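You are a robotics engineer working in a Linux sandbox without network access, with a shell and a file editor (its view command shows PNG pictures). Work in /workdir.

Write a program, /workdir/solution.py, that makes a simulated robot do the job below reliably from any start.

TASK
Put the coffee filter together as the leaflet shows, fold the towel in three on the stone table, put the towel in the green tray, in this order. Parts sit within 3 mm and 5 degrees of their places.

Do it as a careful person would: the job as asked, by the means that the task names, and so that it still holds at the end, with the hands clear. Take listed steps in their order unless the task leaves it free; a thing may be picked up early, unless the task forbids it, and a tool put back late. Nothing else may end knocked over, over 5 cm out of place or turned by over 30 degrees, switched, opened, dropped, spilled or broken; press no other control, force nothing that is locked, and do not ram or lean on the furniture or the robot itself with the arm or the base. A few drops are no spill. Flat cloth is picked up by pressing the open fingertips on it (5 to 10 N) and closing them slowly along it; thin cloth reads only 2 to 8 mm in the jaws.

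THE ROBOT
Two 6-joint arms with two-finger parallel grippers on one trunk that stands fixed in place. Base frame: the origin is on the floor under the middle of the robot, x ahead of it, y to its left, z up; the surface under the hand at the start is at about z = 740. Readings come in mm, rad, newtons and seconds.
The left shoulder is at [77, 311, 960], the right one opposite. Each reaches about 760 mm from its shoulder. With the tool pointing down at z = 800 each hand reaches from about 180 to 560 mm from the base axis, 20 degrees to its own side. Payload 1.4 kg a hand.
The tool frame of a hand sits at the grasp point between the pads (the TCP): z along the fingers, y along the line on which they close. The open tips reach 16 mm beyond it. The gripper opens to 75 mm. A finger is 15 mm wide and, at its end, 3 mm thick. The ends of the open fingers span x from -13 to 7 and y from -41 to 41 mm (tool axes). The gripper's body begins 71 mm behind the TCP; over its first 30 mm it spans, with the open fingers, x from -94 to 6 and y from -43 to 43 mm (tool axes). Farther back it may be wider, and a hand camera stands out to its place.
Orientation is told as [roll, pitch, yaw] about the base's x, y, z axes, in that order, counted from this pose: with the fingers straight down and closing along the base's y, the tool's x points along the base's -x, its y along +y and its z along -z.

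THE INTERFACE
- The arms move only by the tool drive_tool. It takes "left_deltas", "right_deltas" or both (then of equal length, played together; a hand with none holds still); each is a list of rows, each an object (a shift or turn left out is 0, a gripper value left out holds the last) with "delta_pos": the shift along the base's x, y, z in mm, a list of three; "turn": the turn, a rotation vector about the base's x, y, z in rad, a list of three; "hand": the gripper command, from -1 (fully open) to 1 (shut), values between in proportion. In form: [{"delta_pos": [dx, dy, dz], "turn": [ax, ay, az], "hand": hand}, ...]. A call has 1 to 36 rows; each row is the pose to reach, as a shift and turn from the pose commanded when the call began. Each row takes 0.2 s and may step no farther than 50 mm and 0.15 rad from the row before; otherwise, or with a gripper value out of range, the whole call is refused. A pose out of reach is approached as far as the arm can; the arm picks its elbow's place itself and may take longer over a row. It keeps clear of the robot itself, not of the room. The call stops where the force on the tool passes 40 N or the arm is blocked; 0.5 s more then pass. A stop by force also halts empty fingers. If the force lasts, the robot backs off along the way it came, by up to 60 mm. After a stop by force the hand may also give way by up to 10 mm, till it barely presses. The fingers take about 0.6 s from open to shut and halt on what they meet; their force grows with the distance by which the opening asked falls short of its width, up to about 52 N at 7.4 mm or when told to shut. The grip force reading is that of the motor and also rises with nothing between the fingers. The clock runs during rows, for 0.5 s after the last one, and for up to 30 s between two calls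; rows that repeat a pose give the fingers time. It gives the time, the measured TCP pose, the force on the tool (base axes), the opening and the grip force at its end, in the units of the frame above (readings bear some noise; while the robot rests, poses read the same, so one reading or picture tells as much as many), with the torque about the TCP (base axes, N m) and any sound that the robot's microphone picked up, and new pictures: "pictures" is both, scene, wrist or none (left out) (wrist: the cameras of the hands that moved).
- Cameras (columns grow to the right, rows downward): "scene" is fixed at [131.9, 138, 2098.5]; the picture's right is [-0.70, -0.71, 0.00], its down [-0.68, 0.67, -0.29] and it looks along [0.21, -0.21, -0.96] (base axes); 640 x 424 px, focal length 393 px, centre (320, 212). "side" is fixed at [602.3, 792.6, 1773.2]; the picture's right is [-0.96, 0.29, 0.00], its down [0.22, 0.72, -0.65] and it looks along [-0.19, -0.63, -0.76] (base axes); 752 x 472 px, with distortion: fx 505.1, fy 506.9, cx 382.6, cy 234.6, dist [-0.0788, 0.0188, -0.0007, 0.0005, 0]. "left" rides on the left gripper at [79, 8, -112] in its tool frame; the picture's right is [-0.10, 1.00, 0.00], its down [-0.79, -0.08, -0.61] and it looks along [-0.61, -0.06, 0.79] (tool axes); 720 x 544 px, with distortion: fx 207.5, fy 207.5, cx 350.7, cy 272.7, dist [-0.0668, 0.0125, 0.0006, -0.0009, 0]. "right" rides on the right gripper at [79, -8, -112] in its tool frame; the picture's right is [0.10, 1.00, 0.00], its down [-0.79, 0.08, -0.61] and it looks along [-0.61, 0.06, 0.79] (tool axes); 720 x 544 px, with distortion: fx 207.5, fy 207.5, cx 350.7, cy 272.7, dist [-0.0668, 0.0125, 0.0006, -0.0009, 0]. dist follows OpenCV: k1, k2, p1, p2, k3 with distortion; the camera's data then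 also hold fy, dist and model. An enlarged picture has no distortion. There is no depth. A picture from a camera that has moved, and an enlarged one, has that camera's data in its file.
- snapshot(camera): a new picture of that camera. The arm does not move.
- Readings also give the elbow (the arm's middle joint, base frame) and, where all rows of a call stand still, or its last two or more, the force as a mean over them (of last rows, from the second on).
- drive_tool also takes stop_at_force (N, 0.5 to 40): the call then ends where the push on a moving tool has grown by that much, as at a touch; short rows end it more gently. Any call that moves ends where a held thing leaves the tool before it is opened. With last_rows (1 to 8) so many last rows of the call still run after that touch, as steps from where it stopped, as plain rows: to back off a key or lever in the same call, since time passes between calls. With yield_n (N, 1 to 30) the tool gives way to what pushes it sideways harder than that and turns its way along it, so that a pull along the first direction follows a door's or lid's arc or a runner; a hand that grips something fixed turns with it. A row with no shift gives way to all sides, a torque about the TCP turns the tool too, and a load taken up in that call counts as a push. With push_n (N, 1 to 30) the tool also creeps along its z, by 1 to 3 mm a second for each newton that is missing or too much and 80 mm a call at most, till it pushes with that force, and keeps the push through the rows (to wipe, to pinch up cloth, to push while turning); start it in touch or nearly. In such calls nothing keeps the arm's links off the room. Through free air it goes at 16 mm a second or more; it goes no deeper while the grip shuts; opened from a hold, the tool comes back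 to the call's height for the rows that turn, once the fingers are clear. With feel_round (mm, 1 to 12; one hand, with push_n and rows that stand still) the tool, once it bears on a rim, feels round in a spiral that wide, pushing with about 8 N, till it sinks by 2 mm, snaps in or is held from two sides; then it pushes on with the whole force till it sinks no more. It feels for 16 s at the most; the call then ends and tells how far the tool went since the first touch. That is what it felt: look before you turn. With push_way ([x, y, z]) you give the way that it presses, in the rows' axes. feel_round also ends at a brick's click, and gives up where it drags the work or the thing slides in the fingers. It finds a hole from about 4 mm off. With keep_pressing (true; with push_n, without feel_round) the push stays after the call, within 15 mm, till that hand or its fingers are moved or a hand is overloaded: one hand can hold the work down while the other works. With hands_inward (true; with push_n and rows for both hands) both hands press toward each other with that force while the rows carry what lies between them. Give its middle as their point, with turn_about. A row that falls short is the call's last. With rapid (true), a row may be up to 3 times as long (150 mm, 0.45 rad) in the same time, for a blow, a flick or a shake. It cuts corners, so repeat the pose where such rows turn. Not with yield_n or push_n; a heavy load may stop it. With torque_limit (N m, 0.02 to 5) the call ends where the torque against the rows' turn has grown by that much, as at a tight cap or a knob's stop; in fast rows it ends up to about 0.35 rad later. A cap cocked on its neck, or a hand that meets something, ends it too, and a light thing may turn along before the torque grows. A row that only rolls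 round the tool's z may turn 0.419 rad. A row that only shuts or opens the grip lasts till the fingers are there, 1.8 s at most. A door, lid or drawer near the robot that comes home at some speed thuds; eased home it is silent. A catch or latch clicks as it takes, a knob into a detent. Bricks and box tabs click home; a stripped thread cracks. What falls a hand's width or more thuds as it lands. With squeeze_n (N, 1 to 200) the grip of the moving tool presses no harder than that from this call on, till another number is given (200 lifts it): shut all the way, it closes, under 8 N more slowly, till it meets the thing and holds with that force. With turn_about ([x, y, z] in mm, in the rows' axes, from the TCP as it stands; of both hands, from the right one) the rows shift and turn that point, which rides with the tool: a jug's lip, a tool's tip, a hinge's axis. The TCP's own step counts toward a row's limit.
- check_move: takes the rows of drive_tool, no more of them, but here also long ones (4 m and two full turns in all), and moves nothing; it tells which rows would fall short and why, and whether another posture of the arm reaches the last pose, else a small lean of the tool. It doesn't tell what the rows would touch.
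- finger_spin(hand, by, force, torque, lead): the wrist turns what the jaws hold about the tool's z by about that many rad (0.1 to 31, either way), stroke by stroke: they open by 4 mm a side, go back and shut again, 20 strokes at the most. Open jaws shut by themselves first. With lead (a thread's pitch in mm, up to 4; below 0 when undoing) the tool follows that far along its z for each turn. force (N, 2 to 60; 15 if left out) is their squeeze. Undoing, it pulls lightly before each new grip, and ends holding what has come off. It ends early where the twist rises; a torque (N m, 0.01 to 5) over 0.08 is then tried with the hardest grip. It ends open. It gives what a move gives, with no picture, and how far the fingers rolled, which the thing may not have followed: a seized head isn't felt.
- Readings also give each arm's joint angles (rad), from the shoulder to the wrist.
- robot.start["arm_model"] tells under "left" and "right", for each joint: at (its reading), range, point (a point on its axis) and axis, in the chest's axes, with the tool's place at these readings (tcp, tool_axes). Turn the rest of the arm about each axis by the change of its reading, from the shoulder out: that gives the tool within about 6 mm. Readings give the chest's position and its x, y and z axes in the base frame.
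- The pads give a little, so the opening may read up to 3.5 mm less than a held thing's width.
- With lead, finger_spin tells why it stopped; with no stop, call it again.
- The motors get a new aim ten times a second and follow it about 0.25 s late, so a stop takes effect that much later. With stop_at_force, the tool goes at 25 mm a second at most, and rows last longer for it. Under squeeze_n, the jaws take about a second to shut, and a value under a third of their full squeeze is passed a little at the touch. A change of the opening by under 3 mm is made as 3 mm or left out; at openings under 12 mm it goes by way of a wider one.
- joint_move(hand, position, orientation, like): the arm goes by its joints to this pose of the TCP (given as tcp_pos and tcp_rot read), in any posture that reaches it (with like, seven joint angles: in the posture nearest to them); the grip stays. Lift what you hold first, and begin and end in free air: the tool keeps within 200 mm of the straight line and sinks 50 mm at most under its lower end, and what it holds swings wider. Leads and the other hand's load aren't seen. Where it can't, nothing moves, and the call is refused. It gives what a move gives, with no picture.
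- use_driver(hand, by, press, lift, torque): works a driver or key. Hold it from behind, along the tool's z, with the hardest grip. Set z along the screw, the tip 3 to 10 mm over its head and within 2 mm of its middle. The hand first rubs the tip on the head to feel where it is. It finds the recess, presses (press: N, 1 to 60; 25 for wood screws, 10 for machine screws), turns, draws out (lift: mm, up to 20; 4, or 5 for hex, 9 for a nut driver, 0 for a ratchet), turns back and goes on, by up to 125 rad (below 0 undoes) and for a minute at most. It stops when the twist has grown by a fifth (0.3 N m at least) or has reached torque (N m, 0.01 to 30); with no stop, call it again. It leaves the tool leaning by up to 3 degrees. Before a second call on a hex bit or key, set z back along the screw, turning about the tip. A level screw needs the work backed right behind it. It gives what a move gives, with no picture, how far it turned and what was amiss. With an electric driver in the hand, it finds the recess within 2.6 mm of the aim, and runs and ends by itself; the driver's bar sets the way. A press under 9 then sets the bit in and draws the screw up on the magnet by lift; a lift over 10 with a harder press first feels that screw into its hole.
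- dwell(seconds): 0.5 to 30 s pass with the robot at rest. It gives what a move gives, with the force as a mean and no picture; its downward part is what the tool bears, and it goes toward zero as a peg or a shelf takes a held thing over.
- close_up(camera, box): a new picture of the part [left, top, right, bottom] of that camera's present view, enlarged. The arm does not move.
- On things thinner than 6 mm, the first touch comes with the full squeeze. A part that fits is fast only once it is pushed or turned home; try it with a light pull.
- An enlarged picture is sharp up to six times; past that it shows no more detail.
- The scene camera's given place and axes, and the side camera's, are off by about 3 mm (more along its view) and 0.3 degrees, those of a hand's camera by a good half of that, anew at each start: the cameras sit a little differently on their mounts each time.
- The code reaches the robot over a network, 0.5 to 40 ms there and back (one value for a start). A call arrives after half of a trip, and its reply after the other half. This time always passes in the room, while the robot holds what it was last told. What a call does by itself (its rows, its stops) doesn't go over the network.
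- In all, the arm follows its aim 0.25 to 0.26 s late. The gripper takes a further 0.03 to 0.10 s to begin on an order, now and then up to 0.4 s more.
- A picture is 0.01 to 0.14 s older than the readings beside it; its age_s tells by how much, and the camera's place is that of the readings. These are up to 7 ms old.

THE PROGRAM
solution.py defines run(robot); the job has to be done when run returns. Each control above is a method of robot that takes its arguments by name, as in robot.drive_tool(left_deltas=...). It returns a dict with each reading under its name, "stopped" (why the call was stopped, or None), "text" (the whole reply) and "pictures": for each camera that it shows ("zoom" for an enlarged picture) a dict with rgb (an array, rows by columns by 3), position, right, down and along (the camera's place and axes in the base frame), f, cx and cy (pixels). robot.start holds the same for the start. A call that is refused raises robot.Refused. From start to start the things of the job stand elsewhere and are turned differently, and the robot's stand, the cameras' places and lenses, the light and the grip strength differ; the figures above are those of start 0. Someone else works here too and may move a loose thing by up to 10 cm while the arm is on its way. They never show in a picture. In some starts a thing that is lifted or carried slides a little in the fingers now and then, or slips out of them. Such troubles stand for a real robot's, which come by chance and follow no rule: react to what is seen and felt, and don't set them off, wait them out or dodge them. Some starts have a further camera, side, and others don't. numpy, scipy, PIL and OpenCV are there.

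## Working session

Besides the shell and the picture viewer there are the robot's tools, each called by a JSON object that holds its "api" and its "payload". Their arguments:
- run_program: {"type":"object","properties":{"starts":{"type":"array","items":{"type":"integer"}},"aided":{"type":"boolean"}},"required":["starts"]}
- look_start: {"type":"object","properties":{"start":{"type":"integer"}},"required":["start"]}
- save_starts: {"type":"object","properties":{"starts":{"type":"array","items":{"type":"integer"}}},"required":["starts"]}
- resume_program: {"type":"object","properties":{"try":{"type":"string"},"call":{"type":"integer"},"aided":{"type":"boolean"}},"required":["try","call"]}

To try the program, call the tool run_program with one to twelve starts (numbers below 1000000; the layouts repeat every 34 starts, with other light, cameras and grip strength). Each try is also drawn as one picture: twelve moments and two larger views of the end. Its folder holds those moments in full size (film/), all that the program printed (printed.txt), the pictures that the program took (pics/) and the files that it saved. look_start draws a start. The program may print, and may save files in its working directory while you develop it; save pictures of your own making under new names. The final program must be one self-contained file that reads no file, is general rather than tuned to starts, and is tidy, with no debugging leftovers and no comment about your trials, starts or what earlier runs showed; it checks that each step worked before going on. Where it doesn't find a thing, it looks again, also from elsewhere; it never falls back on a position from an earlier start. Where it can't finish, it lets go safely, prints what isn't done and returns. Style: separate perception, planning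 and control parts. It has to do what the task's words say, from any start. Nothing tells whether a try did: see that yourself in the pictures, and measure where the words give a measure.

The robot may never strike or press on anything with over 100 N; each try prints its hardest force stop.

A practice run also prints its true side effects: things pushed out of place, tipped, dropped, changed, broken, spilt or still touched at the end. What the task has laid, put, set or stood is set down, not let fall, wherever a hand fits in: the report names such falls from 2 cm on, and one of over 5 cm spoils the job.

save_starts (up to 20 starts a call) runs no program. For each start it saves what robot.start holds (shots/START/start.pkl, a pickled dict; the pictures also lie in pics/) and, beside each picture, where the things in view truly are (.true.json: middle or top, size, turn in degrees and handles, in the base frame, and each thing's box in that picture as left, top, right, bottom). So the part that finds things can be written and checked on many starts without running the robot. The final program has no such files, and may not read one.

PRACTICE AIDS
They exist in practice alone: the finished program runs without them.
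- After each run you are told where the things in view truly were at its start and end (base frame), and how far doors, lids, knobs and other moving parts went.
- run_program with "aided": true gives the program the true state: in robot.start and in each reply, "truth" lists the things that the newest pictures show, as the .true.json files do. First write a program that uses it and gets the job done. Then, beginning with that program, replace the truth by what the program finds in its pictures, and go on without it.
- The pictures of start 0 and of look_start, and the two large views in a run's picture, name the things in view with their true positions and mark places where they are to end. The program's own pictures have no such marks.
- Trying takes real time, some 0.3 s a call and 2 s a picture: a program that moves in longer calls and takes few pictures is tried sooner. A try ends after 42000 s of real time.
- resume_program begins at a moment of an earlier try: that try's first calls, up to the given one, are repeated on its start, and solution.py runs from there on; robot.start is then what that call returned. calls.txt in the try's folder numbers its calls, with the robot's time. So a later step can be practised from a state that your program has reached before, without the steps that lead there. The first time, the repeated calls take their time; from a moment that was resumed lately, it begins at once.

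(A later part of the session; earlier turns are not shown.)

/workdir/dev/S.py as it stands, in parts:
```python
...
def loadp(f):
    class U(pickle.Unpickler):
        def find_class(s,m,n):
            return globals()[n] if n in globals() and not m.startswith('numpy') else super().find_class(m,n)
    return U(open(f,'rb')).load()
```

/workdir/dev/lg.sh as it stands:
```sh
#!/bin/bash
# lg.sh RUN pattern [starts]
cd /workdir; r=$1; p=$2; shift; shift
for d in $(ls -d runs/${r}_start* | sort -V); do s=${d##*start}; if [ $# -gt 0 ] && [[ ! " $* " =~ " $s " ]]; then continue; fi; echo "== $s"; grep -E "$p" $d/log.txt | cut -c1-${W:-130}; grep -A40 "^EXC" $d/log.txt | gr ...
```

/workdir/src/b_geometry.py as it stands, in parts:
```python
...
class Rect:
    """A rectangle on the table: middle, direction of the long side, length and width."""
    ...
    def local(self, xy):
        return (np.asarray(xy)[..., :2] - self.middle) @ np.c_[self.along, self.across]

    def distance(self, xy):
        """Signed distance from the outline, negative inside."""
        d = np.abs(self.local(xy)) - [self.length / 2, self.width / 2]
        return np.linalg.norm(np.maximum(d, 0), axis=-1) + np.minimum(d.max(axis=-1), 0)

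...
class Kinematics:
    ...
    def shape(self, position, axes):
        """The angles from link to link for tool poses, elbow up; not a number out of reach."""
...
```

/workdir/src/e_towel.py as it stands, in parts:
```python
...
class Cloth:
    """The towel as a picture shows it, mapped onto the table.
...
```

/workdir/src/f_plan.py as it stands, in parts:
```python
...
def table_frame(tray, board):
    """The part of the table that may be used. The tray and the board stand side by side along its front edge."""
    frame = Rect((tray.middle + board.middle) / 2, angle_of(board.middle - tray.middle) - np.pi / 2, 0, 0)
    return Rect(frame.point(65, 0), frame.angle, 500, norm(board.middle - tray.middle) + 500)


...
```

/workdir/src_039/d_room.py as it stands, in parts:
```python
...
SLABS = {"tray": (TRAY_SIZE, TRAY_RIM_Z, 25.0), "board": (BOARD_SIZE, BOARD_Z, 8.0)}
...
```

View /workdir/dev/m.png

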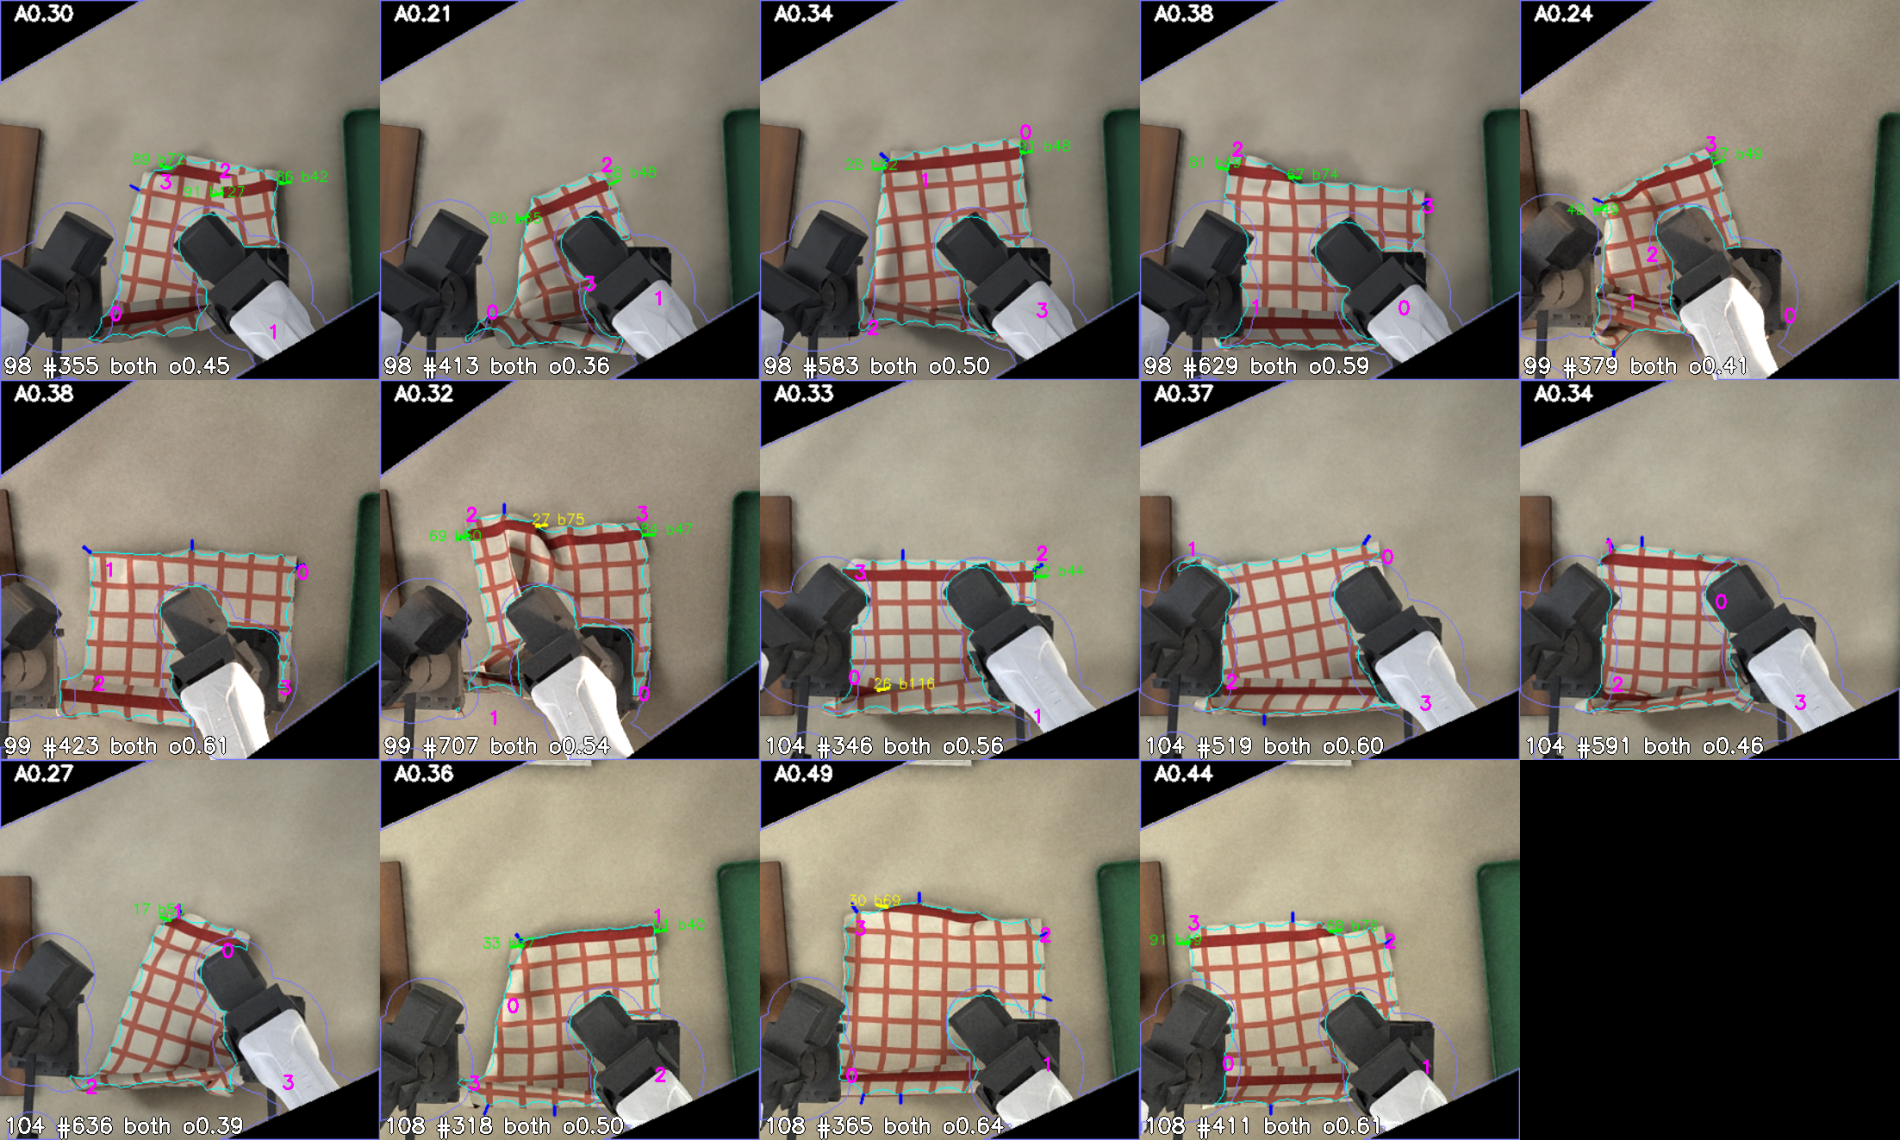

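```bash
cd /workdir; cat src/g_control.py
```

```text
# ======================================================================== control

class Arm:
    """One arm: its readings, its true pose and an estimate of the pose last commanded."""

    FRICTION = np.array([0.0015, 0.005, 0.003, 0.013, 0.011, 0.013])

    def __init__(self, side, start):
        self.side, self.sign = side, 1.0 if side == "left" else -1.0
        self.kinematics = Kinematics(start["arm_model"][side], start["chest position"], start["chest axes"])
        self.errors = ArmErrors(self.kinematics)
        self.lean, self.lead, self.unsure = np.zeros(6), np.zeros(6), True
        self.read(start)
        self.aim = self.pose

    def read(self, reply):
        self.joints = np.array(reply[self.side + "_joint angles"], float)[Kinematics.JOINTS]
        self.read_pose = (np.array(reply[self.side + "_tcp_pos"], float), attitude(*reply[self.side + "_tcp_rot"]))
        self.opening = float(reply[self.side + "_opening"])
        self.force = np.array(reply[self.side + "_contact_force"], float)

    @property
    def angles(self):
        return self.joints + self.errors.shift(self.joints, self.lean)

    @property
    def pose(self):
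        return self.kinematics.forward(self.angles)

    def reaches(self, position, axes, margin=0.08):
        """For each pose, whether all joints keep this margin to the ends of their ranges."""
        q = self.kinematics.inverse(position, axes) - self.errors.values[:6]
        low, high = self.kinematics.limits.T
        bent = q[..., 2] > self.kinematics.straight_elbow + 0.2 + 2.5 * margin
        return bent & np.all((q > low + margin) & (q < high - margin), axis=-1)

    def angles_for(self, position, axes):
        """The true joint angles for a pose, with the fingers leaning outward where only that reaches."""
        hinge = at(-left_of(heading(self.kinematics.bearing(position))), 0)
        choices = Rotation.from_rotvec(np.arange(0.0, 1.0, 0.02)[:, None] * hinge).as_matrix() @ axes
        good = self.reaches(position, choices, 0.0)
        if not good.any():
            raise Failure(f"the {self.side} hand cannot reach {np.round(position).tolist()}")
        return self.kinematics.inverse(position, choices[good.argmax()])

    def reading_for(self, angles, lean):
        return angles - self.errors.shift(angles - self.errors.values[:6], lean)

    def least_tilt(self, point, yaw, own=np.zeros(3), margin=0.08):
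        """The least outward tilt at which the tool's point own reaches each point; inf if none does."""
        tilts = np.arange(0.0, 1.55, 0.05)
        axes = attitude(0.0, -tilts, np.asarray(yaw)[..., None])
        good = self.reaches(np.asarray(point)[..., None, :] - axes @ own, axes, margin)
        return np.where(good.any(-1), tilts[good.argmax(-1)], np.inf)

    def commands(self, path, reversal):
        """Joint commands along a path, each led by the friction that the joint will meet."""
        q, lean, lead, plan = self.angles, self.lean, self.lead, []
        for position, axes, _ in path:
            goal = self.angles_for(position, axes)
            new_lean = np.clip(lean + (goal - q) / (0.001 + 0.15 * self.FRICTION), -1, 1)
            lead = lead + reversal * (new_lean - lean) * self.FRICTION
            q, lean = goal, new_lean
            plan.append((self.reading_for(goal, lean) + lead, lean))
        return plan

    def arrived(self, command, lean, moved, plain):
        """Update the friction estimate after a call that ended at this command."""
        expected = lean * self.FRICTION
        surprise = command - self.joints - expected
        odd = not plain or np.any(abs(surprise) > 0.02 + self.FRICTION)
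        self.lean = lean
        self.lead = expected if odd or self.unsure else expected + np.where(moved, 0.5, 1.0) * surprise
        self.unsure = odd


def line(start, position=None, axes=None, opening=None, step=40.0, count=None):
    """Waypoints (position, axes, opening) on the straight way from start."""
    position = start[0] if position is None else np.asarray(position, float)
    turn = np.zeros(3) if axes is None else rotvec(axes @ start[1].T)
    count = count or int(max(1, np.ceil(norm(position - start[0]) / step), np.ceil(norm(turn) / 0.12)))
    return [(start[0] + (position - start[0]) * i / count, rotation(turn * i / count) @ start[1], opening)
            for i in range(1, count + 1)]


def through(start, poses, step=40.0):
    """Waypoints from start through poses given as (position, axes) or (position, axes, opening)."""
    path = []
    for pose in poses:
        path += line(path[-1] if path else start, *pose, step=step)
    return path


def grip_command(opening):
    return float(np.clip(1 - 2 * opening / FULL_OPENING, -1, 1))


class Rig:
    """The robot's arms and cameras, in true poses."""

    def __init__(self, robot):
        self.robot = robot
        self.arms = {side: Arm(side, robot.start) for side in SIDES}
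        self.scene_error = np.zeros(6)
        self.lenses = {name: View(robot.start["pictures"][name]) for name in SIDES + ("scene",)}
        for side, arm in self.arms.items():
            position, axes = arm.read_pose
            self.lenses[side] = self.lenses[side].moved(axes.T, -axes.T @ position)
        self.stopped, self.cut_short, self.still = None, False, True

    def take(self, reply):
        for arm in self.arms.values():
            arm.read(reply)
        self.cut_short = bool(reply["stopped"]) or "stopped in row" in reply["text"]
        self.stopped, self.still = reply["stopped"], False

    def rest(self):
        """Let the arms come to rest, so that a picture fits the readings."""
        if not self.still:
            self.take(self.robot.dwell(seconds=0.5))
            self.still = True

    @staticmethod
    def rows(arm, commands, openings):
        p0, r0 = arm.kinematics.forward(arm.joints + arm.lead)
        rows = []
        for command, opening in zip(commands, openings):
            position, axes = arm.kinematics.forward(command)
            rows.append({"delta_pos": (position - p0).tolist(), "turn": rotvec(axes @ r0.T).tolist()})
            if opening is not None:
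                rows[-1]["hand"] = grip_command(opening)
        return rows

    def divided(self, plans):
        """Each arm's rows (command, lean, opening), with the steps that are too long divided."""
        plans = {side: [(self.arms[side].joints + self.arms[side].lead, None, None)] + plan
                 for side, plan in plans.items()}
        sizes = []
        for side, plan in plans.items():
            poses = [self.arms[side].kinematics.forward(entry[0]) for entry in plan]
            sizes.append([max(norm(p1 - p0) / 49, norm(rotvec(r1 @ r0.T)) / 0.147)
                          for (p0, r0), (p1, r1) in zip(poses, poses[1:])])
        parts = [1 if size < 1 else int(np.ceil(1.2 * size)) for size in np.max(sizes, axis=0)]
        return {side: [(a[0] + (b[0] - a[0]) * (k + 1) / n, b[1], b[2])
                       for a, b, n in zip(plan, plan[1:], parts) for k in range(n)] for side, plan in plans.items()}

    def play(self, paths, reversal=1.0, **options):
        """Move the hands together along paths of equal length; tells whether they got to the ends."""
        plans = {side: [(*entry, point[2]) for entry, point in zip(self.arms[side].commands(path, reversal), path)]
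                 for side, path in paths.items()}
        whole = True
        while whole and any(plans.values()):
            plans = self.divided(plans)
            count = max(map(len, plans.values()))
            size = int(np.ceil(count / np.ceil(count / 36)))
            whole = self.play_rows({side: plan[:size] for side, plan in plans.items()}, options)
            plans = {side: plan[size:] for side, plan in plans.items()}
        for side, path in paths.items():
            self.arms[side].aim = path[-1][:2] if whole else self.arms[side].pose
        return whole

    def play_rows(self, plans, options):
        before, whole = {side: self.arms[side].joints for side in plans}, True
        self.drive({side: self.rows(self.arms[side], [row[0] for row in plan], [row[2] for row in plan])
                    for side, plan in plans.items()}, options)
        for side, plan in plans.items():
            arm = self.arms[side]
            short = self.cut_short or norm(arm.kinematics.forward(plan[-1][0])[0] - arm.read_pose[0]) > 25
            command, lean, _ = min(plan, key=lambda row: norm(row[0] - arm.joints)) if short else plan[-1]
            arm.arrived(command, lean, abs(arm.joints - before[side]) > 0.003, not short)
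            whole &= not short
        return whole

    def drive(self, rows, options):
        try:
            self.take(self.robot.drive_tool(**{side + "_deltas": rows[side] for side in rows}, **options))
        except self.robot.Refused as refusal:
            raise Failure(f"a move was refused ({refusal})") from refusal

    def move(self, side, position=None, axes=None, opening=None, step=40.0, **options):
        return self.play({side: line(self.arms[side].aim, position, axes, opening, step)}, **options)

    def move_all(self, poses, step=40.0, **options):
        """Take several hands through their poses, in step with each other from pose to pose."""
        paths = {side: [] for side in poses}
        for goals in zip(*poses.values()):
            starts = {side: paths[side][-1] if paths[side] else self.arms[side].aim for side in poses}
            count = max(len(line(starts[side], *goal, step=step)) for side, goal in zip(poses, goals))
            for side, goal in zip(poses, goals):
                paths[side] += line(starts[side], *goal, count=count)
        return self.play(paths, **options)

    def settle(self, poses, tolerance=1.5, tries=3):
        """Work off what friction has left between the hands and their poses."""
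        for _ in range(tries):
            paths = {}
            for side, (position, axes) in poses.items():
                p, r = self.arms[side].pose
                if norm(p - position) > tolerance or norm(rotvec(r @ axes.T)) > 0.012 * tolerance:
                    self.arms[side].unsure = True
                    self.arms[side].lead = self.arms[side].lean * Arm.FRICTION
                    paths[side] = line((p, r), position, axes, step=15.0)
            if not paths:
                break
            self.play(paths, reversal=0.75)

    def shift(self, side, way, **options):
        """Move a hand by this much from where it truly is, without turning it."""
        start = self.arms[side].pose
        return self.play({side: line(start, start[0] + way, step=10.0)}, **options)

    def nudge(self, side, own, goal, tolerance, tries=4):
        """Bring the tool's point own to the goal with the three stiff joints alone."""
        arm = self.arms[side]
        for attempt in range(tries):
            self.rest()
            position, axes, points, hinges = arm.kinematics.chain(arm.angles)
            point = position + axes @ own
            if norm((goal - point) * [1, 1, 0.6]) < tolerance:
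                break
            step = np.linalg.solve(np.cross(hinges[:3], point - points[:3]).T, goal - point)
            self.play({side: [(*arm.kinematics.forward(arm.angles + np.r_[step, 0, 0, 0]), None)]},
                      reversal=0.7 if attempt == 0 else 0.35)

    def stand(self, openings, shifts=None, **options):
        """Work the fingers through these openings (None holds), with no step of the arms but these small shifts."""
        rows = {side: [{} if w is None else {"hand": grip_command(w)} for w in widths]
                for side, widths in openings.items()}
        for side in shifts or ():
            for row, shift in zip(rows[side], shifts[side]):
                row["delta_pos"] = shift.tolist()
        self.drive(rows, options)
        if "push_n" in options:
            for side in openings:
                arm = self.arms[side]
                arm.aim, arm.unsure = arm.pose, True

    def is_clear(self, paths):
        """Whether the robot itself finds these paths free and in reach."""
        rows = {}
        for side, path in paths.items():
            arm = self.arms[side]
            commands = [command for command, _ in arm.commands(path[::-1][::1 + len(path) // 36][::-1], 0.0)]
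            rows[side + "_deltas"] = self.rows(arm, commands, [None] * len(commands))
        try:
            return "short" not in self.robot.check_move(**rows)["text"]
        except self.robot.Refused:
            return False

    def true_view(self, camera, view):
        if camera == "scene":
            return correct_scene(view, self.scene_error)
        arm = self.arms[camera]
        return arm.errors.correct(view, arm.joints, arm.lean)

    def lens(self, camera):
        """A camera as it now truly stands, without a new picture."""
        if camera == "scene":
            return self.true_view(camera, self.lenses[camera])
        position, axes = self.arms[camera].read_pose
        return self.true_view(camera, self.lenses[camera].moved(axes, position))

    def raw_picture(self, camera):
        self.rest()
        return View(self.robot.snapshot(camera=camera)["pictures"][camera])

    def picture(self, camera):
        return self.true_view(camera, self.raw_picture(camera))

    def close_up(self, camera, points):
        """An enlarged picture that holds these points, as far as the camera sees them."""
        self.rest()
        lens = self.lens(camera)
        pixels = np.clip(lens.project(points), 0, lens.size)
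        low, high = pixels.min(0), pixels.max(0)
        half = lens.size * np.clip(np.max((high - low) / lens.size), 1 / 6, 0.95) / 2
        middle = np.clip((low + high) / 2, half, lens.size - half)
        box = [int(round(v)) for v in np.r_[middle - half, middle + half]]
        return self.true_view(camera, View(self.robot.close_up(camera=camera, box=box)["pictures"]["zoom"]))


def around(point, radius):
    """Points that bound a ball."""
    return np.asarray(point, float) + radius * np.r_[np.eye(3), -np.eye(3)]
```

```bash
cd /workdir; cat src/dd_parts.py src/fa_plan_filter.py
```

```text
# ======================================================================== perception: the filter's parts

class Kind:
    """A part's measures, from its foot: its round top face, its grip and its seat above the cup's foot."""

    def __init__(self, name, radius, level, height, grip_width, grip_level, seat):
        self.name, self.radius, self.level, self.height = name, radius, level, height
        self.grip_width, self.grip_level, self.seat = grip_width, grip_level, seat


CUP = Kind("cup", 27.25, 58.0, 58.0, 56.0, 38.0, 0.0)
CHAMBER = Kind("chamber", 27.25, 68.0, 68.0, 56.0, 48.0, 51.0)
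PLUNGER = Kind("plunger", 22.35, 3.0, 50.0, 13.0, 46.0, 58.0)
LID = Kind("lid", 27.25, 8.0, 26.0, 16.0, 21.0, 112.0)
TUBES, BORE = (CUP, CHAMBER), 25.7


class Part:
    """A part in its place: the middle of its round top face, and its axis."""

    def __init__(self, kind, centre, axis=UP, seen=0.0):
        self.kind, self.centre, self.axis, self.seen = kind, np.array(centre, float), unit(axis), seen

    @property
    def tilt(self):
        return float(np.arccos(np.clip(self.axis[2], -1, 1)))

    @property
    def lowest(self):
        return self.point(0)[2] - 24 * np.sin(self.tilt)

    def point(self, level):
        return self.centre + (level - self.kind.level) * self.axis

    def spokes(self, eye, angles):
        """Directions square to the axis, at these angles from the one that faces an eye."""
        aside = unit(np.cross(self.axis, eye - self.centre))
        return np.multiply.outer(np.cos(angles), np.cross(aside, self.axis)) + np.multiply.outer(np.sin(angles), aside)

    def moved(self, turn, shift):
        return Part(self.kind, turn @ self.centre + shift, turn @ self.axis, self.seen)

    def post(self):
        """An upright cylinder round the part: x, y, radius and top."""
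        slant = np.sin(self.tilt)
        return (*self.point(self.kind.height / 2)[:2], self.kind.radius + slant * self.kind.height / 2,
                self.point(self.kind.height)[2] + slant * self.kind.radius)


class Sight:
    """A picture of steel parts. Their tops mirror the bluish ceiling, and the tubes are dark inside."""

    def __init__(self, view, table):
        colours = Colours(view, table, 1.0)
        self.view = view
        self.shine = np.clip((colours.blue - colours.red) / 0.15, -0.3, 1.5) * (1 - colours.tray)
        self.dark = -np.log(colours.relative.mean(axis=-1) + 0.03) / 2

    def discs(self, middle):
        """The rays from the camera to the round steel faces near a place, the clearest first."""
        grid = Grid(middle, 280, 2.0)
        shine = np.clip(1.5 * sample(self.shine, grid.pixels(self.view, BOARD_Z + 35)), 0, 1)
        radii = np.hypot(*np.mgrid[-19:20, -19:20]) * grid.step
        inside, ring = (cv2.filter2D(shine, -1, (mask / mask.sum()).astype(np.float32))
                        for mask in (radii < 23, (radii > 31) & (radii < 38)))
        score, rays = cv2.GaussianBlur(inside - 1.2 * ring, (0, 0), 2), []
        while score.max() > 0.2 and len(rays) < 7:
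            cell = cv2.minMaxLoc(score)[3]
            rays.append(unit(at(grid.world(cell), BOARD_Z + 35) - self.view.position))
            cv2.circle(score, cell, 19, 0, -1)
        return rays

    def shows_knob(self, plunger):
        """Whether the round edge of the plunger's knob shows against the smooth inside of the chamber."""
        spokes = at(heading(np.arange(24) * np.pi / 12), 0)[:, None] * np.arange(4.0, 7.6, 0.5)[:, None]
        rings = (plunger.point(PLUNGER.height) + at(shift, 0) + spokes
                 for shift in itertools.product(range(-5, 6), repeat=2))
        return any(np.percentile(np.ptp(sample(self.dark, self.view.project(ring)), axis=1), 15) > 0.1 for ring in rings)

    def knob_contrast(self, lid):
        """How much darker it is where the lid's black knob should be than on its face to either side."""
        spokes = lid.spokes(self.view.position, np.outer([1, -1], np.linspace(1.0, 2.5, 12)))
        knob, face = (sample(self.dark, self.view.project(ring))
                      for ring in (lid.point(LID.height) + 4.5 * spokes, lid.centre + 21 * spokes))
        return float(knob.min() - np.percentile(face, 85))

    def track(self, guess, reach, depth, slant, arc=np.pi, bore=False):
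        """A part fitted to the edge of its top face, or of its bore, on the arc that faces the camera.

        The guess may be off by reach sideways, depth along its axis and slant in tilt.
        """
        view, cue, radius = (self.view, self.dark, BORE) if bore else (self.view, self.shine, guess.kind.radius)
        x = first = np.r_[guess.centre, guess.axis[:2] / guess.axis[2]]
        angles = np.linspace(-arc, arc, 90, endpoint=False)

        def misfit(x):
            axis = unit([x[3], x[4], 1])
            hits = view.position + rays * ((x[:3] - view.position) @ axis / (rays @ axis))[:, None]
            return np.linalg.norm(hits - x[:3], axis=1) - radius

        for search in np.geomspace(reach, 1.2, 4):
            spokes = Part(guess.kind, x[:3], [x[3], x[4], 1]).spokes(view.position, angles)
            radii = radius + np.arange(-search - 1, search + 1, 0.1)
            pixels = view.project(x[:3] + spokes[:, None] * radii[:, None])
            sums = np.cumsum(sample(cue, pixels), axis=1) / 10
            inner, outer = sums[:, 10:-10] - sums[:, :-20], sums[:, 20:] - sums[:, 10:-10]
            drop = (inner - outer) * soft((inner - 0.25) / 0.3)
            good = (drop.max(axis=1) > 0.22) & view.sees(x[:3] + radius * spokes, 8)
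            if good.sum() < 12:
                return Part(guess.kind, guess.centre, guess.axis)
            rays = view.rays(pixels[good, drop.argmax(axis=1)[good] + 10])
            x = fit(misfit, x, first, [reach, reach, depth, slant, slant], search / 5, 4)
        return Part(guess.kind, x[:3], [x[3], x[4], 1], float(np.sum(abs(misfit(x)) < 0.35)) / len(angles))


# ======================================================================== planning: the filter

PAD = np.array([-2.0, 0.0, 9.0])
CLEARANCE = 35.0
PLATFORM_X, PLATFORM_Z = 175.0, 858.0


def jaw_width(kind):
    return min(kind.grip_width + 22, FULL_OPENING)


def slips(held):
    """Where a part, given in the tool's frame, may be after it has slid or swung between the pads."""
    slides = np.arange(0, held.kind.height - held.kind.grip_level + 4, 7)
    for slide, swing in itertools.product(slides, (0, -0.25, 0.25, -0.5, 0.5)):
        turn = rotation([0, swing, 0])
        yield held.moved(turn, PAD - turn @ (PAD + slide * held.axis))


def is_firm(held):
    """Whether a part, given in the tool's frame, still lies deep enough between the pads."""
    kind = held.kind
    return (PAD - held.point(kind.grip_level)) @ held.axis < min(kind.height - kind.grip_level + 0.5, 9)


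def post_gap(points, posts):
    """The distance of points from the posts and from the robot's platform."""
    x, y, z = np.moveaxis(points, -1, 0)
    gaps = [outside(np.hypot(x - px, y - py) - radius, z - top) for px, py, radius, top in posts]
    return np.min(gaps + [outside(x - PLATFORM_X, z - PLATFORM_Z)], axis=0)


def hand_gap(position, axes, opening, posts):
    """The least gap round a hand with its jaws at this opening."""
    half = opening / 2
    balls = np.array([(-3, half + 1, 9, 8), (-5, half + 2, -10, 11), (-10, half + 2, -38, 17), (-22, half + 2, -22, 12),
                      (-45, half + 2, -48, 16), (-20, 25, -88, 24), (-72, 25, -88, 24), (-42, 0, -125, 62),
                      (*CAMERA, 28)])
    balls = np.r_[balls, balls * [1, -1, 1, 1]]
    middles = position[..., None, :] + np.swapaxes(axes @ balls[:, :3].T, -1, -2)
    return np.min(post_gap(middles, posts) - balls[:, 3], axis=-1)


def in_sight(position, axes, point, posts):
    """Whether the camera of a hand in this pose has a free view of a point."""
    eye = position + axes @ CAMERA
    ray = point + (eye - point)[..., None, :] * np.linspace(0.1, 0.9, 17)[:, None]
    return post_gap(ray, [post for post in posts if norm(point[:2] - post[:2]) > 20]).min(axis=-1) > 3


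class FilterPlanner:
    """Chooses the cup's site, and how the hand is turned to take and to set each part."""

    TILTS = np.arange(-0.6, 1.11, 0.1)[:, None]
    TURNS = np.linspace(-1.8, 1.8, 19)

    def __init__(self, room, arms):
        self.room, self.arms, self.board = room, arms, room.board
        self.arm = min(arms.values(), key=lambda arm: norm(arm.kinematics.base - room.board.middle))

    def holds(self, part, others, lift):
        """Hand attitudes on a part, by tilt and turn, and the worth of each from its seat up to lift."""
        yaws = self.arm.kinematics.bearing(part.centre) + self.TURNS
        axes = turn_onto(UP, part.axis) @ attitude(0.0, -self.TILTS, yaws)
        worth, posts = [], [other.post() for other in others]
        for level in (0.0, lift):
            position = part.point(part.kind.grip_level + level) - axes @ PAD
            space = np.nan_to_num(self.room.ball_space(self.arm, arm_balls(self.arm, position, axes)))
            room = np.minimum(hand_gap(position, axes, jaw_width(part.kind), posts), space - 3)
            worth.append(np.where(self.arm.reaches(position, axes) & (room > 0), np.minimum(room, 12), -np.inf))
        return axes, (np.min(worth, axis=0) + 6 * in_sight(position, axes, part.centre, posts)
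                      - 20 * abs(self.TILTS - 0.3) - 2 * abs(self.TURNS))

    def grasps(self, part, goal, others):
        """Pairs of attitudes in which the hand takes a part and sets it in its goal, the best first."""
        under = [other for other in others if norm((other.centre - goal.centre)[:2]) < 20]
        entry = max([other.point(other.kind.height)[2] - goal.point(0)[2] for other in under] + [0.0])
        take, take_worth = self.holds(part, others, CLEARANCE)
        give, give_worth = self.holds(goal, [other for other in others if other not in under], entry + CLEARANCE)
        worth = take_worth + give_worth.max(axis=1, keepdims=True)
        if under:
            worth[(self.TILTS[:, 0] < 0.15) | (self.TILTS[:, 0] > (0.75 if part.kind is CHAMBER else 0.55))] = -np.inf
        order = zip(*np.unravel_index(np.argsort(-worth, axis=None), worth.shape))
        return [(take[i, j], give[i, give_worth[i].argmax()]) for i, j in order if np.isfinite(worth[i, j])]

    def standing(self, kind, xy):
        return Part(kind, at(xy, (BOARD_Z if self.board.distance(xy) < 0 else TABLE_Z) + kind.level))

    def likeness(self, part, foot):
        """How well a fit shows, and how well its height suits a part with its foot so high over the ground."""
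        ground = part.point(0) - foot * UP
        on_board = (part.tilt < 0.07 or foot) and self.board.distance(ground) < 3
        error = part.lowest - foot - (BOARD_Z if on_board else TABLE_Z)
        return part.seen - (error / 12) ** 2 - (part.tilt > 0.5)

    def stands_firm(self, cup):
        """Whether the cup stands level and clear of the board's edge, even if it is nudged outward."""
        outward = heading(self.arm.kinematics.bearing(cup.centre))
        edges = self.board.distance(cup.point(0)[:2] + np.outer([0, 10], outward))
        return cup.tilt < 0.06 and (edges.max() < -14 or edges.min() > 30)

    def can_build(self, cup, others):
        """Whether the hand can set the other parts on the cup where it stands."""
        tilts = abs(self.TILTS[:, 0] - 0.35) < 0.2
        return self.stands_firm(cup) and all(
            np.isfinite(self.holds(seated(kind, cup), others, CLEARANCE + 25)[1][tilts]).any() for kind in (CHAMBER, LID))

    def drawback(self, cup):
        """How far a site is from the arm's steadiest reach, and how much it is in the towel's way."""
        xy = cup.point(0)[:2]
        lane_side = np.sign(self.board.local(self.room.tray.middle)[1])
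        return max(abs(norm(xy - self.arm.kinematics.base) - 360) - 50, 0) + max(lane_side * self.board.local(xy)[1], 0)

    def spots(self, part, others):
        """A part as it would stand on the free spots of the board, the nearest or, for the cup, the best first."""
        spots = [self.standing(part.kind, xy) for xy in self.board.point(*np.mgrid[-125:126:8, -40:41:8].reshape(2, -1))
                 if all(norm(xy - other.post()[:2]) > other.post()[2] + part.kind.radius + 15 for other in others)]
        return sorted(spots, key=lambda spot: norm((spot.point(0) - part.point(0))[:2])
                      + (8 * self.drawback(spot) - 2 * min(-self.board.distance(spot.centre), 35) if part.kind is CUP else 0))

    def look_routes(self, point, z, others):
        """Routes to poses from which the hand's camera looks down on a point at a slant, from several sides."""
        bearing, posts = self.arm.kinematics.bearing(point), [other.post() for other in others]
        for turn in (0, 0.8, -0.8, 1.5, -1.5):
            for back in (10, 60, -30, 110):
                way = [stance(point[:2] - back * heading(bearing + turn), z, bearing + turn)]
                route = Route(self.room, self.arms, {self.arm.side: way}, 45.0, 0.25)
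                if route.lack <= 0 and in_sight(*(poses[-1] for poses in route.poses[self.arm.side]), point, posts):
                    yield route
                    break


def seated(kind, cup):
    """A part of this kind in its place on the cup."""
    return Part(kind, cup.point(kind.seat + kind.level), cup.axis)
```

```bash
cd /workdir/dev; cat t47.py; cat S.py | head -40
```

```text
from S import *
J=loadp('/workdir/runs/041_start87/trouble_471.pkl'); J.rig.is_clear=lambda p:True
def cl(f):
    v,t,slabs,to,origin,count,col,lane,tag=loadp(f)
    return Cloth(v,origin+count*.75,count*.75,col,lambda xy:np.zeros(xy.shape[:-1],bool),lambda xy:abs(lane.local(xy)[...,1])<70)
c=cl('/workdir/runs/041_start87/look_471.pkl')
P=J.planner; pk=P.packet(c); room=P.room; E=J.errand; d=E.dock(pk,room.board)
for course in E.courses(room.tray,d):
    rims=np.array([p.outline() for p in course]); print([int(x.min()) for x in (25-room.table.distance(rims),room.board.distance(rims),room.post_space(rims)-10)])
try: print(np.array(E.way(P,d)))
except Failure as e: print(e)
for f in ('89/look_392','89/look_430','89/look_550','88/look_550','78/look_367','78/look_579','92/look_673','94/look_325'):
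    c=cl('/workdir/runs/041_start%s.pkl'%f); print(f,[(int(s.length),len(s.ends),s.hidden,int(s.bend)) for s in c.stripes],[(int(h.frame.width),len(h.corners),int(h.flaw),int(h.overhang)) for h in c.hems],int(c.fold_flaw()))
# loads the current src modules into one namespace:  from S import *
import glob as _g, json, os, pickle, sys, time, glob
for _f in sorted(_g.glob('/workdir/src/*.py')): exec(compile(open(_f).read(),_f,'exec'),globals())
np.set_printoptions(precision=2,suppress=True,linewidth=170)
def truth(s):
    th={}
    for f in glob.glob(f'/workdir/shots/{s%34}/pics/*.true.json'):
        for t in json.load(open(f))['things']: th[t['name']]=t
    return th
def start(s): return pickle.load(open(f'/workdir/shots/{s}/start.pkl','rb'))
def loadv(f):
    f=f[:-4] if f.endswith('.png') else f
    j=f+'.json' if os.path.exists(f+'.json') else os.path.join(os.path.dirname(f),'000_'+f.split('_')[-1]+'.json')
    c=json.load(open(j)); c['rgb']=cv2.imread(f+'.png')[:,:,::-1].copy(); return View(c)
def save_montage(ims,cols,W=None,f='/workdir/dev/m.png'):
    if W: ims=[cv2.resize(i,(W,int(i.shape[0]*W/i.shape[1])),interpolation=cv2.INTER_AREA) for i in ims]
    ims=[np.dstack([i]*3) if i.ndim==2 else i for i in ims]
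    H=max(i.shape[0] for i in ims); W=max(i.shape[1] for i in ims)
    ims=[np.pad(i,((0,H-i.shape[0]),(0,W-i.shape[1]),(0,0))) for i in ims]; ims+=[ims[0]*0]*(-len(ims)%cols)
    cv2.imwrite(f,np.vstack([np.hstack(ims[i:i+cols]) for i in range(0,len(ims),cols)])[:,:,::-1])
sys.modules['<run_path>']=sys.modules[__name__]
def scatter(x,y,c,title='',W=480):
    im=np.full((W,W,3),255,np.uint8); x,y=np.asarray(x,float),np.asarray(y,float)
    if not len(x): return im
    lo=np.array([x.min(),y.min()]); hi=np.array([x.max(),y.max()])+1e-6; P=lambda a,b:(int(35+(a-lo[0])/(hi[0]-lo[0])*(W-45)),int(W-25-(b-lo[1])/(hi[1]-lo[1])*(W-50)))
    for k in (0,1):
        st=10**np.floor(np.log10(hi[k]-lo[k])); st=st/5 if (hi[k]-lo[k])/st<2 else st/2 if (hi[k]-lo[k])/st<5 else st
        for t in np.arange(np.ceil(lo[k]/st)*st,hi[k],st):
            a,b=(P(t,lo[1]),P(t,hi[1])) if k==0 else (P(lo[0],t),P(hi[0],t)); cv2.line(im,a,b,(220,220,220)); cv2.putText(im,'%g'%round(t,4),(a[0]-12,W-8) if k==0 else (0,a[1]+4),0,.4,(0,0,0))
    for a,b,k in zip(x,y,np.broadcast_to(c,x.shape)): cv2.circle(im,P(a,b),2,[(0,0,255),(255,0,0),(0,160,0),(0,0,0)][int(k)],-1)
    cv2.putText(im,title,(40,15),0,.5,(0,0,0)); return im
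def loadp(f):
    class U(pickle.Unpickler):
        def find_class(s,m,n):
            return globals()[n] if n in globals() and not m.startswith('numpy') else super().find_class(m,n)
    return U(open(f,'rb')).load()
```

```bash
cd /workdir/dev; cat >> S.py <<'EOF'
def cloth_of(f):
    v,t,slabs,to,origin,count,col,lane,tag,hid=loadp(f); hid=np.unpackbits(hid)[:count*count].reshape(count,count)>0
    sl={n:Rect(p[:2],p[2],*SLABS[n][0]) for n,p in slabs.items()}; tb=table_frame(sl['tray'],sl['board'])
    c=Cloth(v,origin+count*.75,count*.75,col,lambda xy:(tb.distance(xy)>40)|(sl['board'].distance(xy)<4),lambda xy:cv2.resize(hid.astype(np.uint8),xy.shape[:2])>0)
    c.lane,c.C,c.tag,c.view=lane,np.array(t['own_corners'])+to,tag,v; return c
EOF
cat > t49.py <<'EOF'
from S import *
for a in sys.argv[2:]:
    s,ns=a.split(':')
    for n in ns.split(','):
        c=cloth_of('/workdir/runs/%s_start%s/look_%s.pkl'%(sys.argv[1],s,n)); L=c.lane.local(c.points); far=L[L[:,0]>L[:,0].max()-60]
        print(s,n,[(int(s.length),len(s.ends),s.hidden,int(s.bend)) for s in c.stripes],[(int(h.frame.width),len(h.corners),int(h.flaw),int(h.overhang)) for h in c.hems],'far',int(np.ptp(far[:,1])))
EOF
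python3 t49.py 044 98:355,413,583,629 99:379,423,707 104:346,519,591,636 108:318,365,411; W=170 ./lg.sh 044 'LOOK.*fold' 97; sed -n '/^class Grid/,/^def /p' ../src/b_geometry.py
```

```text
98 355 [(143, 0, 2, 0), (78, 2, 0, 0), (61, 1, 0, 0)] [] far 190
98 413 [(119, 2, 0, 0)] [] far 127
98 583 [(188, 2, 0, 0)] [] far 192
98 629 [(148, 0, 2, 0), (84, 2, 0, 0)] [] far 261
99 379 [(146, 2, 0, 2)] [] far 149
99 423 [(165, 0, 2, 0)] [] far 282
99 707 [(134, 1, 0, 1), (93, 2, 0, 4)] [] far 247
104 346 [(153, 0, 2, 0), (52, 1, 1, 0), (36, 1, 1, 0)] [] far 265
104 519 [(210, 0, 2, 0)] [] far 273
104 591 [(181, 0, 2, 0), (68, 0, 1, 0)] [] far 187
104 636 [(96, 1, 1, 1)] [] far 134
108 318 [(182, 2, 0, 1)] [] far 200
108 365 [(185, 0, 2, 0), (128, 1, 0, 1)] [] far 270
108 411 [(192, 2, 0, 0), (166, 0, 2, 0)] [] far 272
== 97
LOOK #405 fold [[83, 138, 107], [86, -124, 114], [-243, -152, 1], [-246, 119, 6]] [345, 263, 349, 272] 0.83 868.0 hems [] 
LOOK #438 fold [[-250, 140, 1], [-240, -132, 14], [86, -124, 131], [73, 131, 119]] [345, 274, 347, 256] 0.85 871.0 hems [] 
LOOK #471 fold [[90, 137, 101], [87, -124, 114], [-241, -155, 1], [-244, 124, 3]] [349, 261, 348, 280] 0.85 861.0 hems [] 
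LOOK #504 fold [[-247, 149, 1], [-232, -118, 17], [92, -120, 125], [75, 132, 126]] [347, 268, 342, 254] 0.85 866.0 hems [] 
LOOK #544 fold [[98, 134, 112], [81, -121, 117], [-246, -126, 1], [-225, 153, 2]] [343, 255, 347, 280] 0.83 871.0 hems [] 
run>run>run>run>dev_g>    if J.rig.robot.t>DEV.get('limit',1e9)+60: raise SystemError('time')>SystemError: time>
class Grid:
    """A map of a level patch of the room: rows run along x, columns along y."""

    def __init__(self, middle, half, step):
        self.step, self.count = step, int(2 * half / step) + 1
        self.origin = np.asarray(middle[:2], float) - half

    def world(self, cells):
        return self.origin + np.asarray(cells, float)[..., ::-1] * self.step

    def cells(self, xy):
        return ((np.asarray(xy, float)[..., :2] - self.origin) / self.step)[..., ::-1]

    def points(self):
        return self.world(np.stack(np.meshgrid(*[np.arange(self.count)] * 2), -1))

    def pixels(self, view, z):
        return view.pixels(at(self.points(), z))


class Kinematics:
    """One arm's six working joints (swing, three hinges, wrist yaw, roll), from the robot's model."""

    JOINTS = [0, 1, 3, 4, 5, 6]

    def __init__(self, model, chest_position, chest_axes):
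        origin, axes = np.array(chest_position, float), np.array(chest_axes, float)
        self.zero = np.array(model["at"], float)[self.JOINTS]
        self.limits = np.array(model["range"], float)[self.JOINTS]
        self.points = np.array(model["point"], float)[self.JOINTS] @ axes + origin
        self.axes = np.array([unit(a) for a in np.array(model["axis"], float)[self.JOINTS] @ axes])
        self.tcp = np.array(model["tcp"], float) @ axes + origin
        self.tool = Rotation.from_matrix((np.array(model["tool_axes"], float) @ axes).T).as_matrix()
        self.base = self.points[0, :2]
        wrist = self.points[5] + self.axes[5] * ((self.points[4] - self.points[5]) @ self.axes[5])
        self.wrist = (wrist - self.tcp) @ self.tool
        self.shoulder = np.array([norm(self.points[1, :2] - self.base), self.points[1, 2]])
        self.links = np.linalg.norm(np.diff(np.r_[self.points[1:4], [wrist]], axis=0), axis=1)
        self.shape_zero = self.shape(self.tcp, self.tool)
        self.straight_elbow = self.zero[2] - self.shape_zero[2]
        self.signs = np.sign([wrap(self.shape(*self.forward(self.zero + step)) - self.shape_zero)[i]
                              for i, step in enumerate(0.05 * np.eye(6))])

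    def chain(self, q):
        """Tool position and axes, and a point on and the direction of each joint's axis."""
        turn, shift, points, axes = np.eye(3), np.zeros(3), [], []
        for point, axis, angle in zip(self.points, self.axes, q - self.zero):
            points.append(turn @ point + shift)
            axes.append(turn @ axis)
            step = rotation(axis * angle)
            shift, turn = turn @ (point - step @ point) + shift, turn @ step
        return turn @ self.tcp + shift, turn @ self.tool, np.array(points), np.array(axes)

    def forward(self, q):
        return self.chain(q)[:2]

    def bearing(self, xy):
        return angle_of(np.asarray(xy)[..., :2] - self.base)

    def shape(self, position, axes):
        """The angles from link to link for tool poses, elbow up; not a number out of reach."""
        wrist = position + axes @ self.wrist
        swing = self.bearing(wrist)
        outward, fingers = at(heading(swing), 0), axes[..., 2]
        sideways = np.cross(UP, outward)
        hand = np.arctan2(np.sum(fingers * outward, -1), fingers[..., 2])
        upper, fore, last = self.links
        out = np.linalg.norm(wrist[..., :2] - self.base, axis=-1) - last * np.sin(hand) - self.shoulder[0]
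        up = wrist[..., 2] - last * np.cos(hand) - self.shoulder[1]
        cosine = (out ** 2 + up ** 2 - upper ** 2 - fore ** 2) / (2 * upper * fore)
        elbow = np.arccos(np.where(abs(cosine) < 1, cosine, np.nan))
        shoulder = np.arctan2(out, up) - np.arctan2(fore * np.sin(elbow), upper + fore * np.cos(elbow))
        pivot = np.cross(sideways, fingers)
        return np.stack([swing, shoulder, elbow, hand - shoulder - elbow,
                         np.arcsin(np.clip(np.sum(fingers * sideways, -1), -1, 1)),
                         np.arctan2(np.sum(axes[..., 1] * pivot, -1), np.sum(axes[..., 0] * pivot, -1))], -1)

    def forearm(self, position, axes):
        """For tool poses, points along the forearm and in the motor that stands out from the wrist."""
        swing, shoulder, elbow = np.moveaxis(self.shape(position, axes)[..., :3, None], -2, 0)
        along = self.links[1] * np.array([0.0, 0.25, 0.5, 0.75])
        out = self.shoulder[0] + self.links[0] * np.sin(shoulder) + along * np.sin(shoulder + elbow)
        up = self.shoulder[1] + self.links[0] * np.cos(shoulder) + along * np.cos(shoulder + elbow)
        pivot = np.cross(axes[..., 2], at(left_of(heading(swing[..., 0])), 0))
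        motor = position + axes @ self.wrist + 65 * pivot / np.linalg.norm(pivot, axis=-1, keepdims=True)
        return np.concatenate([at(self.base + out[..., None] * heading(swing), up), motor[..., None, :]], axis=-2)

    def inverse(self, position, axes):
        """Joint angles for tool poses, within the joints' ranges or not."""
        middle = self.limits.mean(axis=1)
        return middle + wrap(self.zero + self.signs * (self.shape(position, axes) - self.shape_zero) - middle)


class ArmErrors:
    """How an arm's true joint angles differ from those read: offsets, play and sag."""

    PLAY = np.radians([0.1, 0.1, 0.05, 0.12, 0.22, 0.2])
    COMPLIANCE = np.radians([0.0, 0.1, 0.05, 0.6, 0.6, 0.0]) / 100
    MEAN = np.r_[np.zeros(6), 1.0, 1.0]
    SPREAD = np.r_[np.radians([1.2, 1.2, 1.2, 3.5, 2.5, 4.0]), 0.7, 1.0]

    def __init__(self, kinematics, values=MEAN):
        self.kinematics, self.values = kinematics, np.array(values)

    def shift(self, q, lean):
        """True minus read angles; lean is the way (-1 to 1) that each motor last pulled."""
        position, axes, points, joint_axes = self.kinematics.chain(q)
        arms = position + axes @ [-35, 0, -95] - points
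        moment = arms[:, 0] * joint_axes[:, 1] - arms[:, 1] * joint_axes[:, 0] - [0, 350, 220, 0, 0, 0]
        return self.values[:6] - self.values[6] * self.PLAY * lean + self.values[7] * self.COMPLIANCE * moment

    def correct(self, view, q, lean):
        """A hand camera's view, moved from where it was read to where it truly is."""
        p0, r0 = self.kinematics.forward(q)
        p1, r1 = self.kinematics.forward(q + self.shift(q, lean))
        return view.moved(r1 @ r0.T, p1 - r1 @ r0.T @ p0)


def correct_scene(view, error):
```

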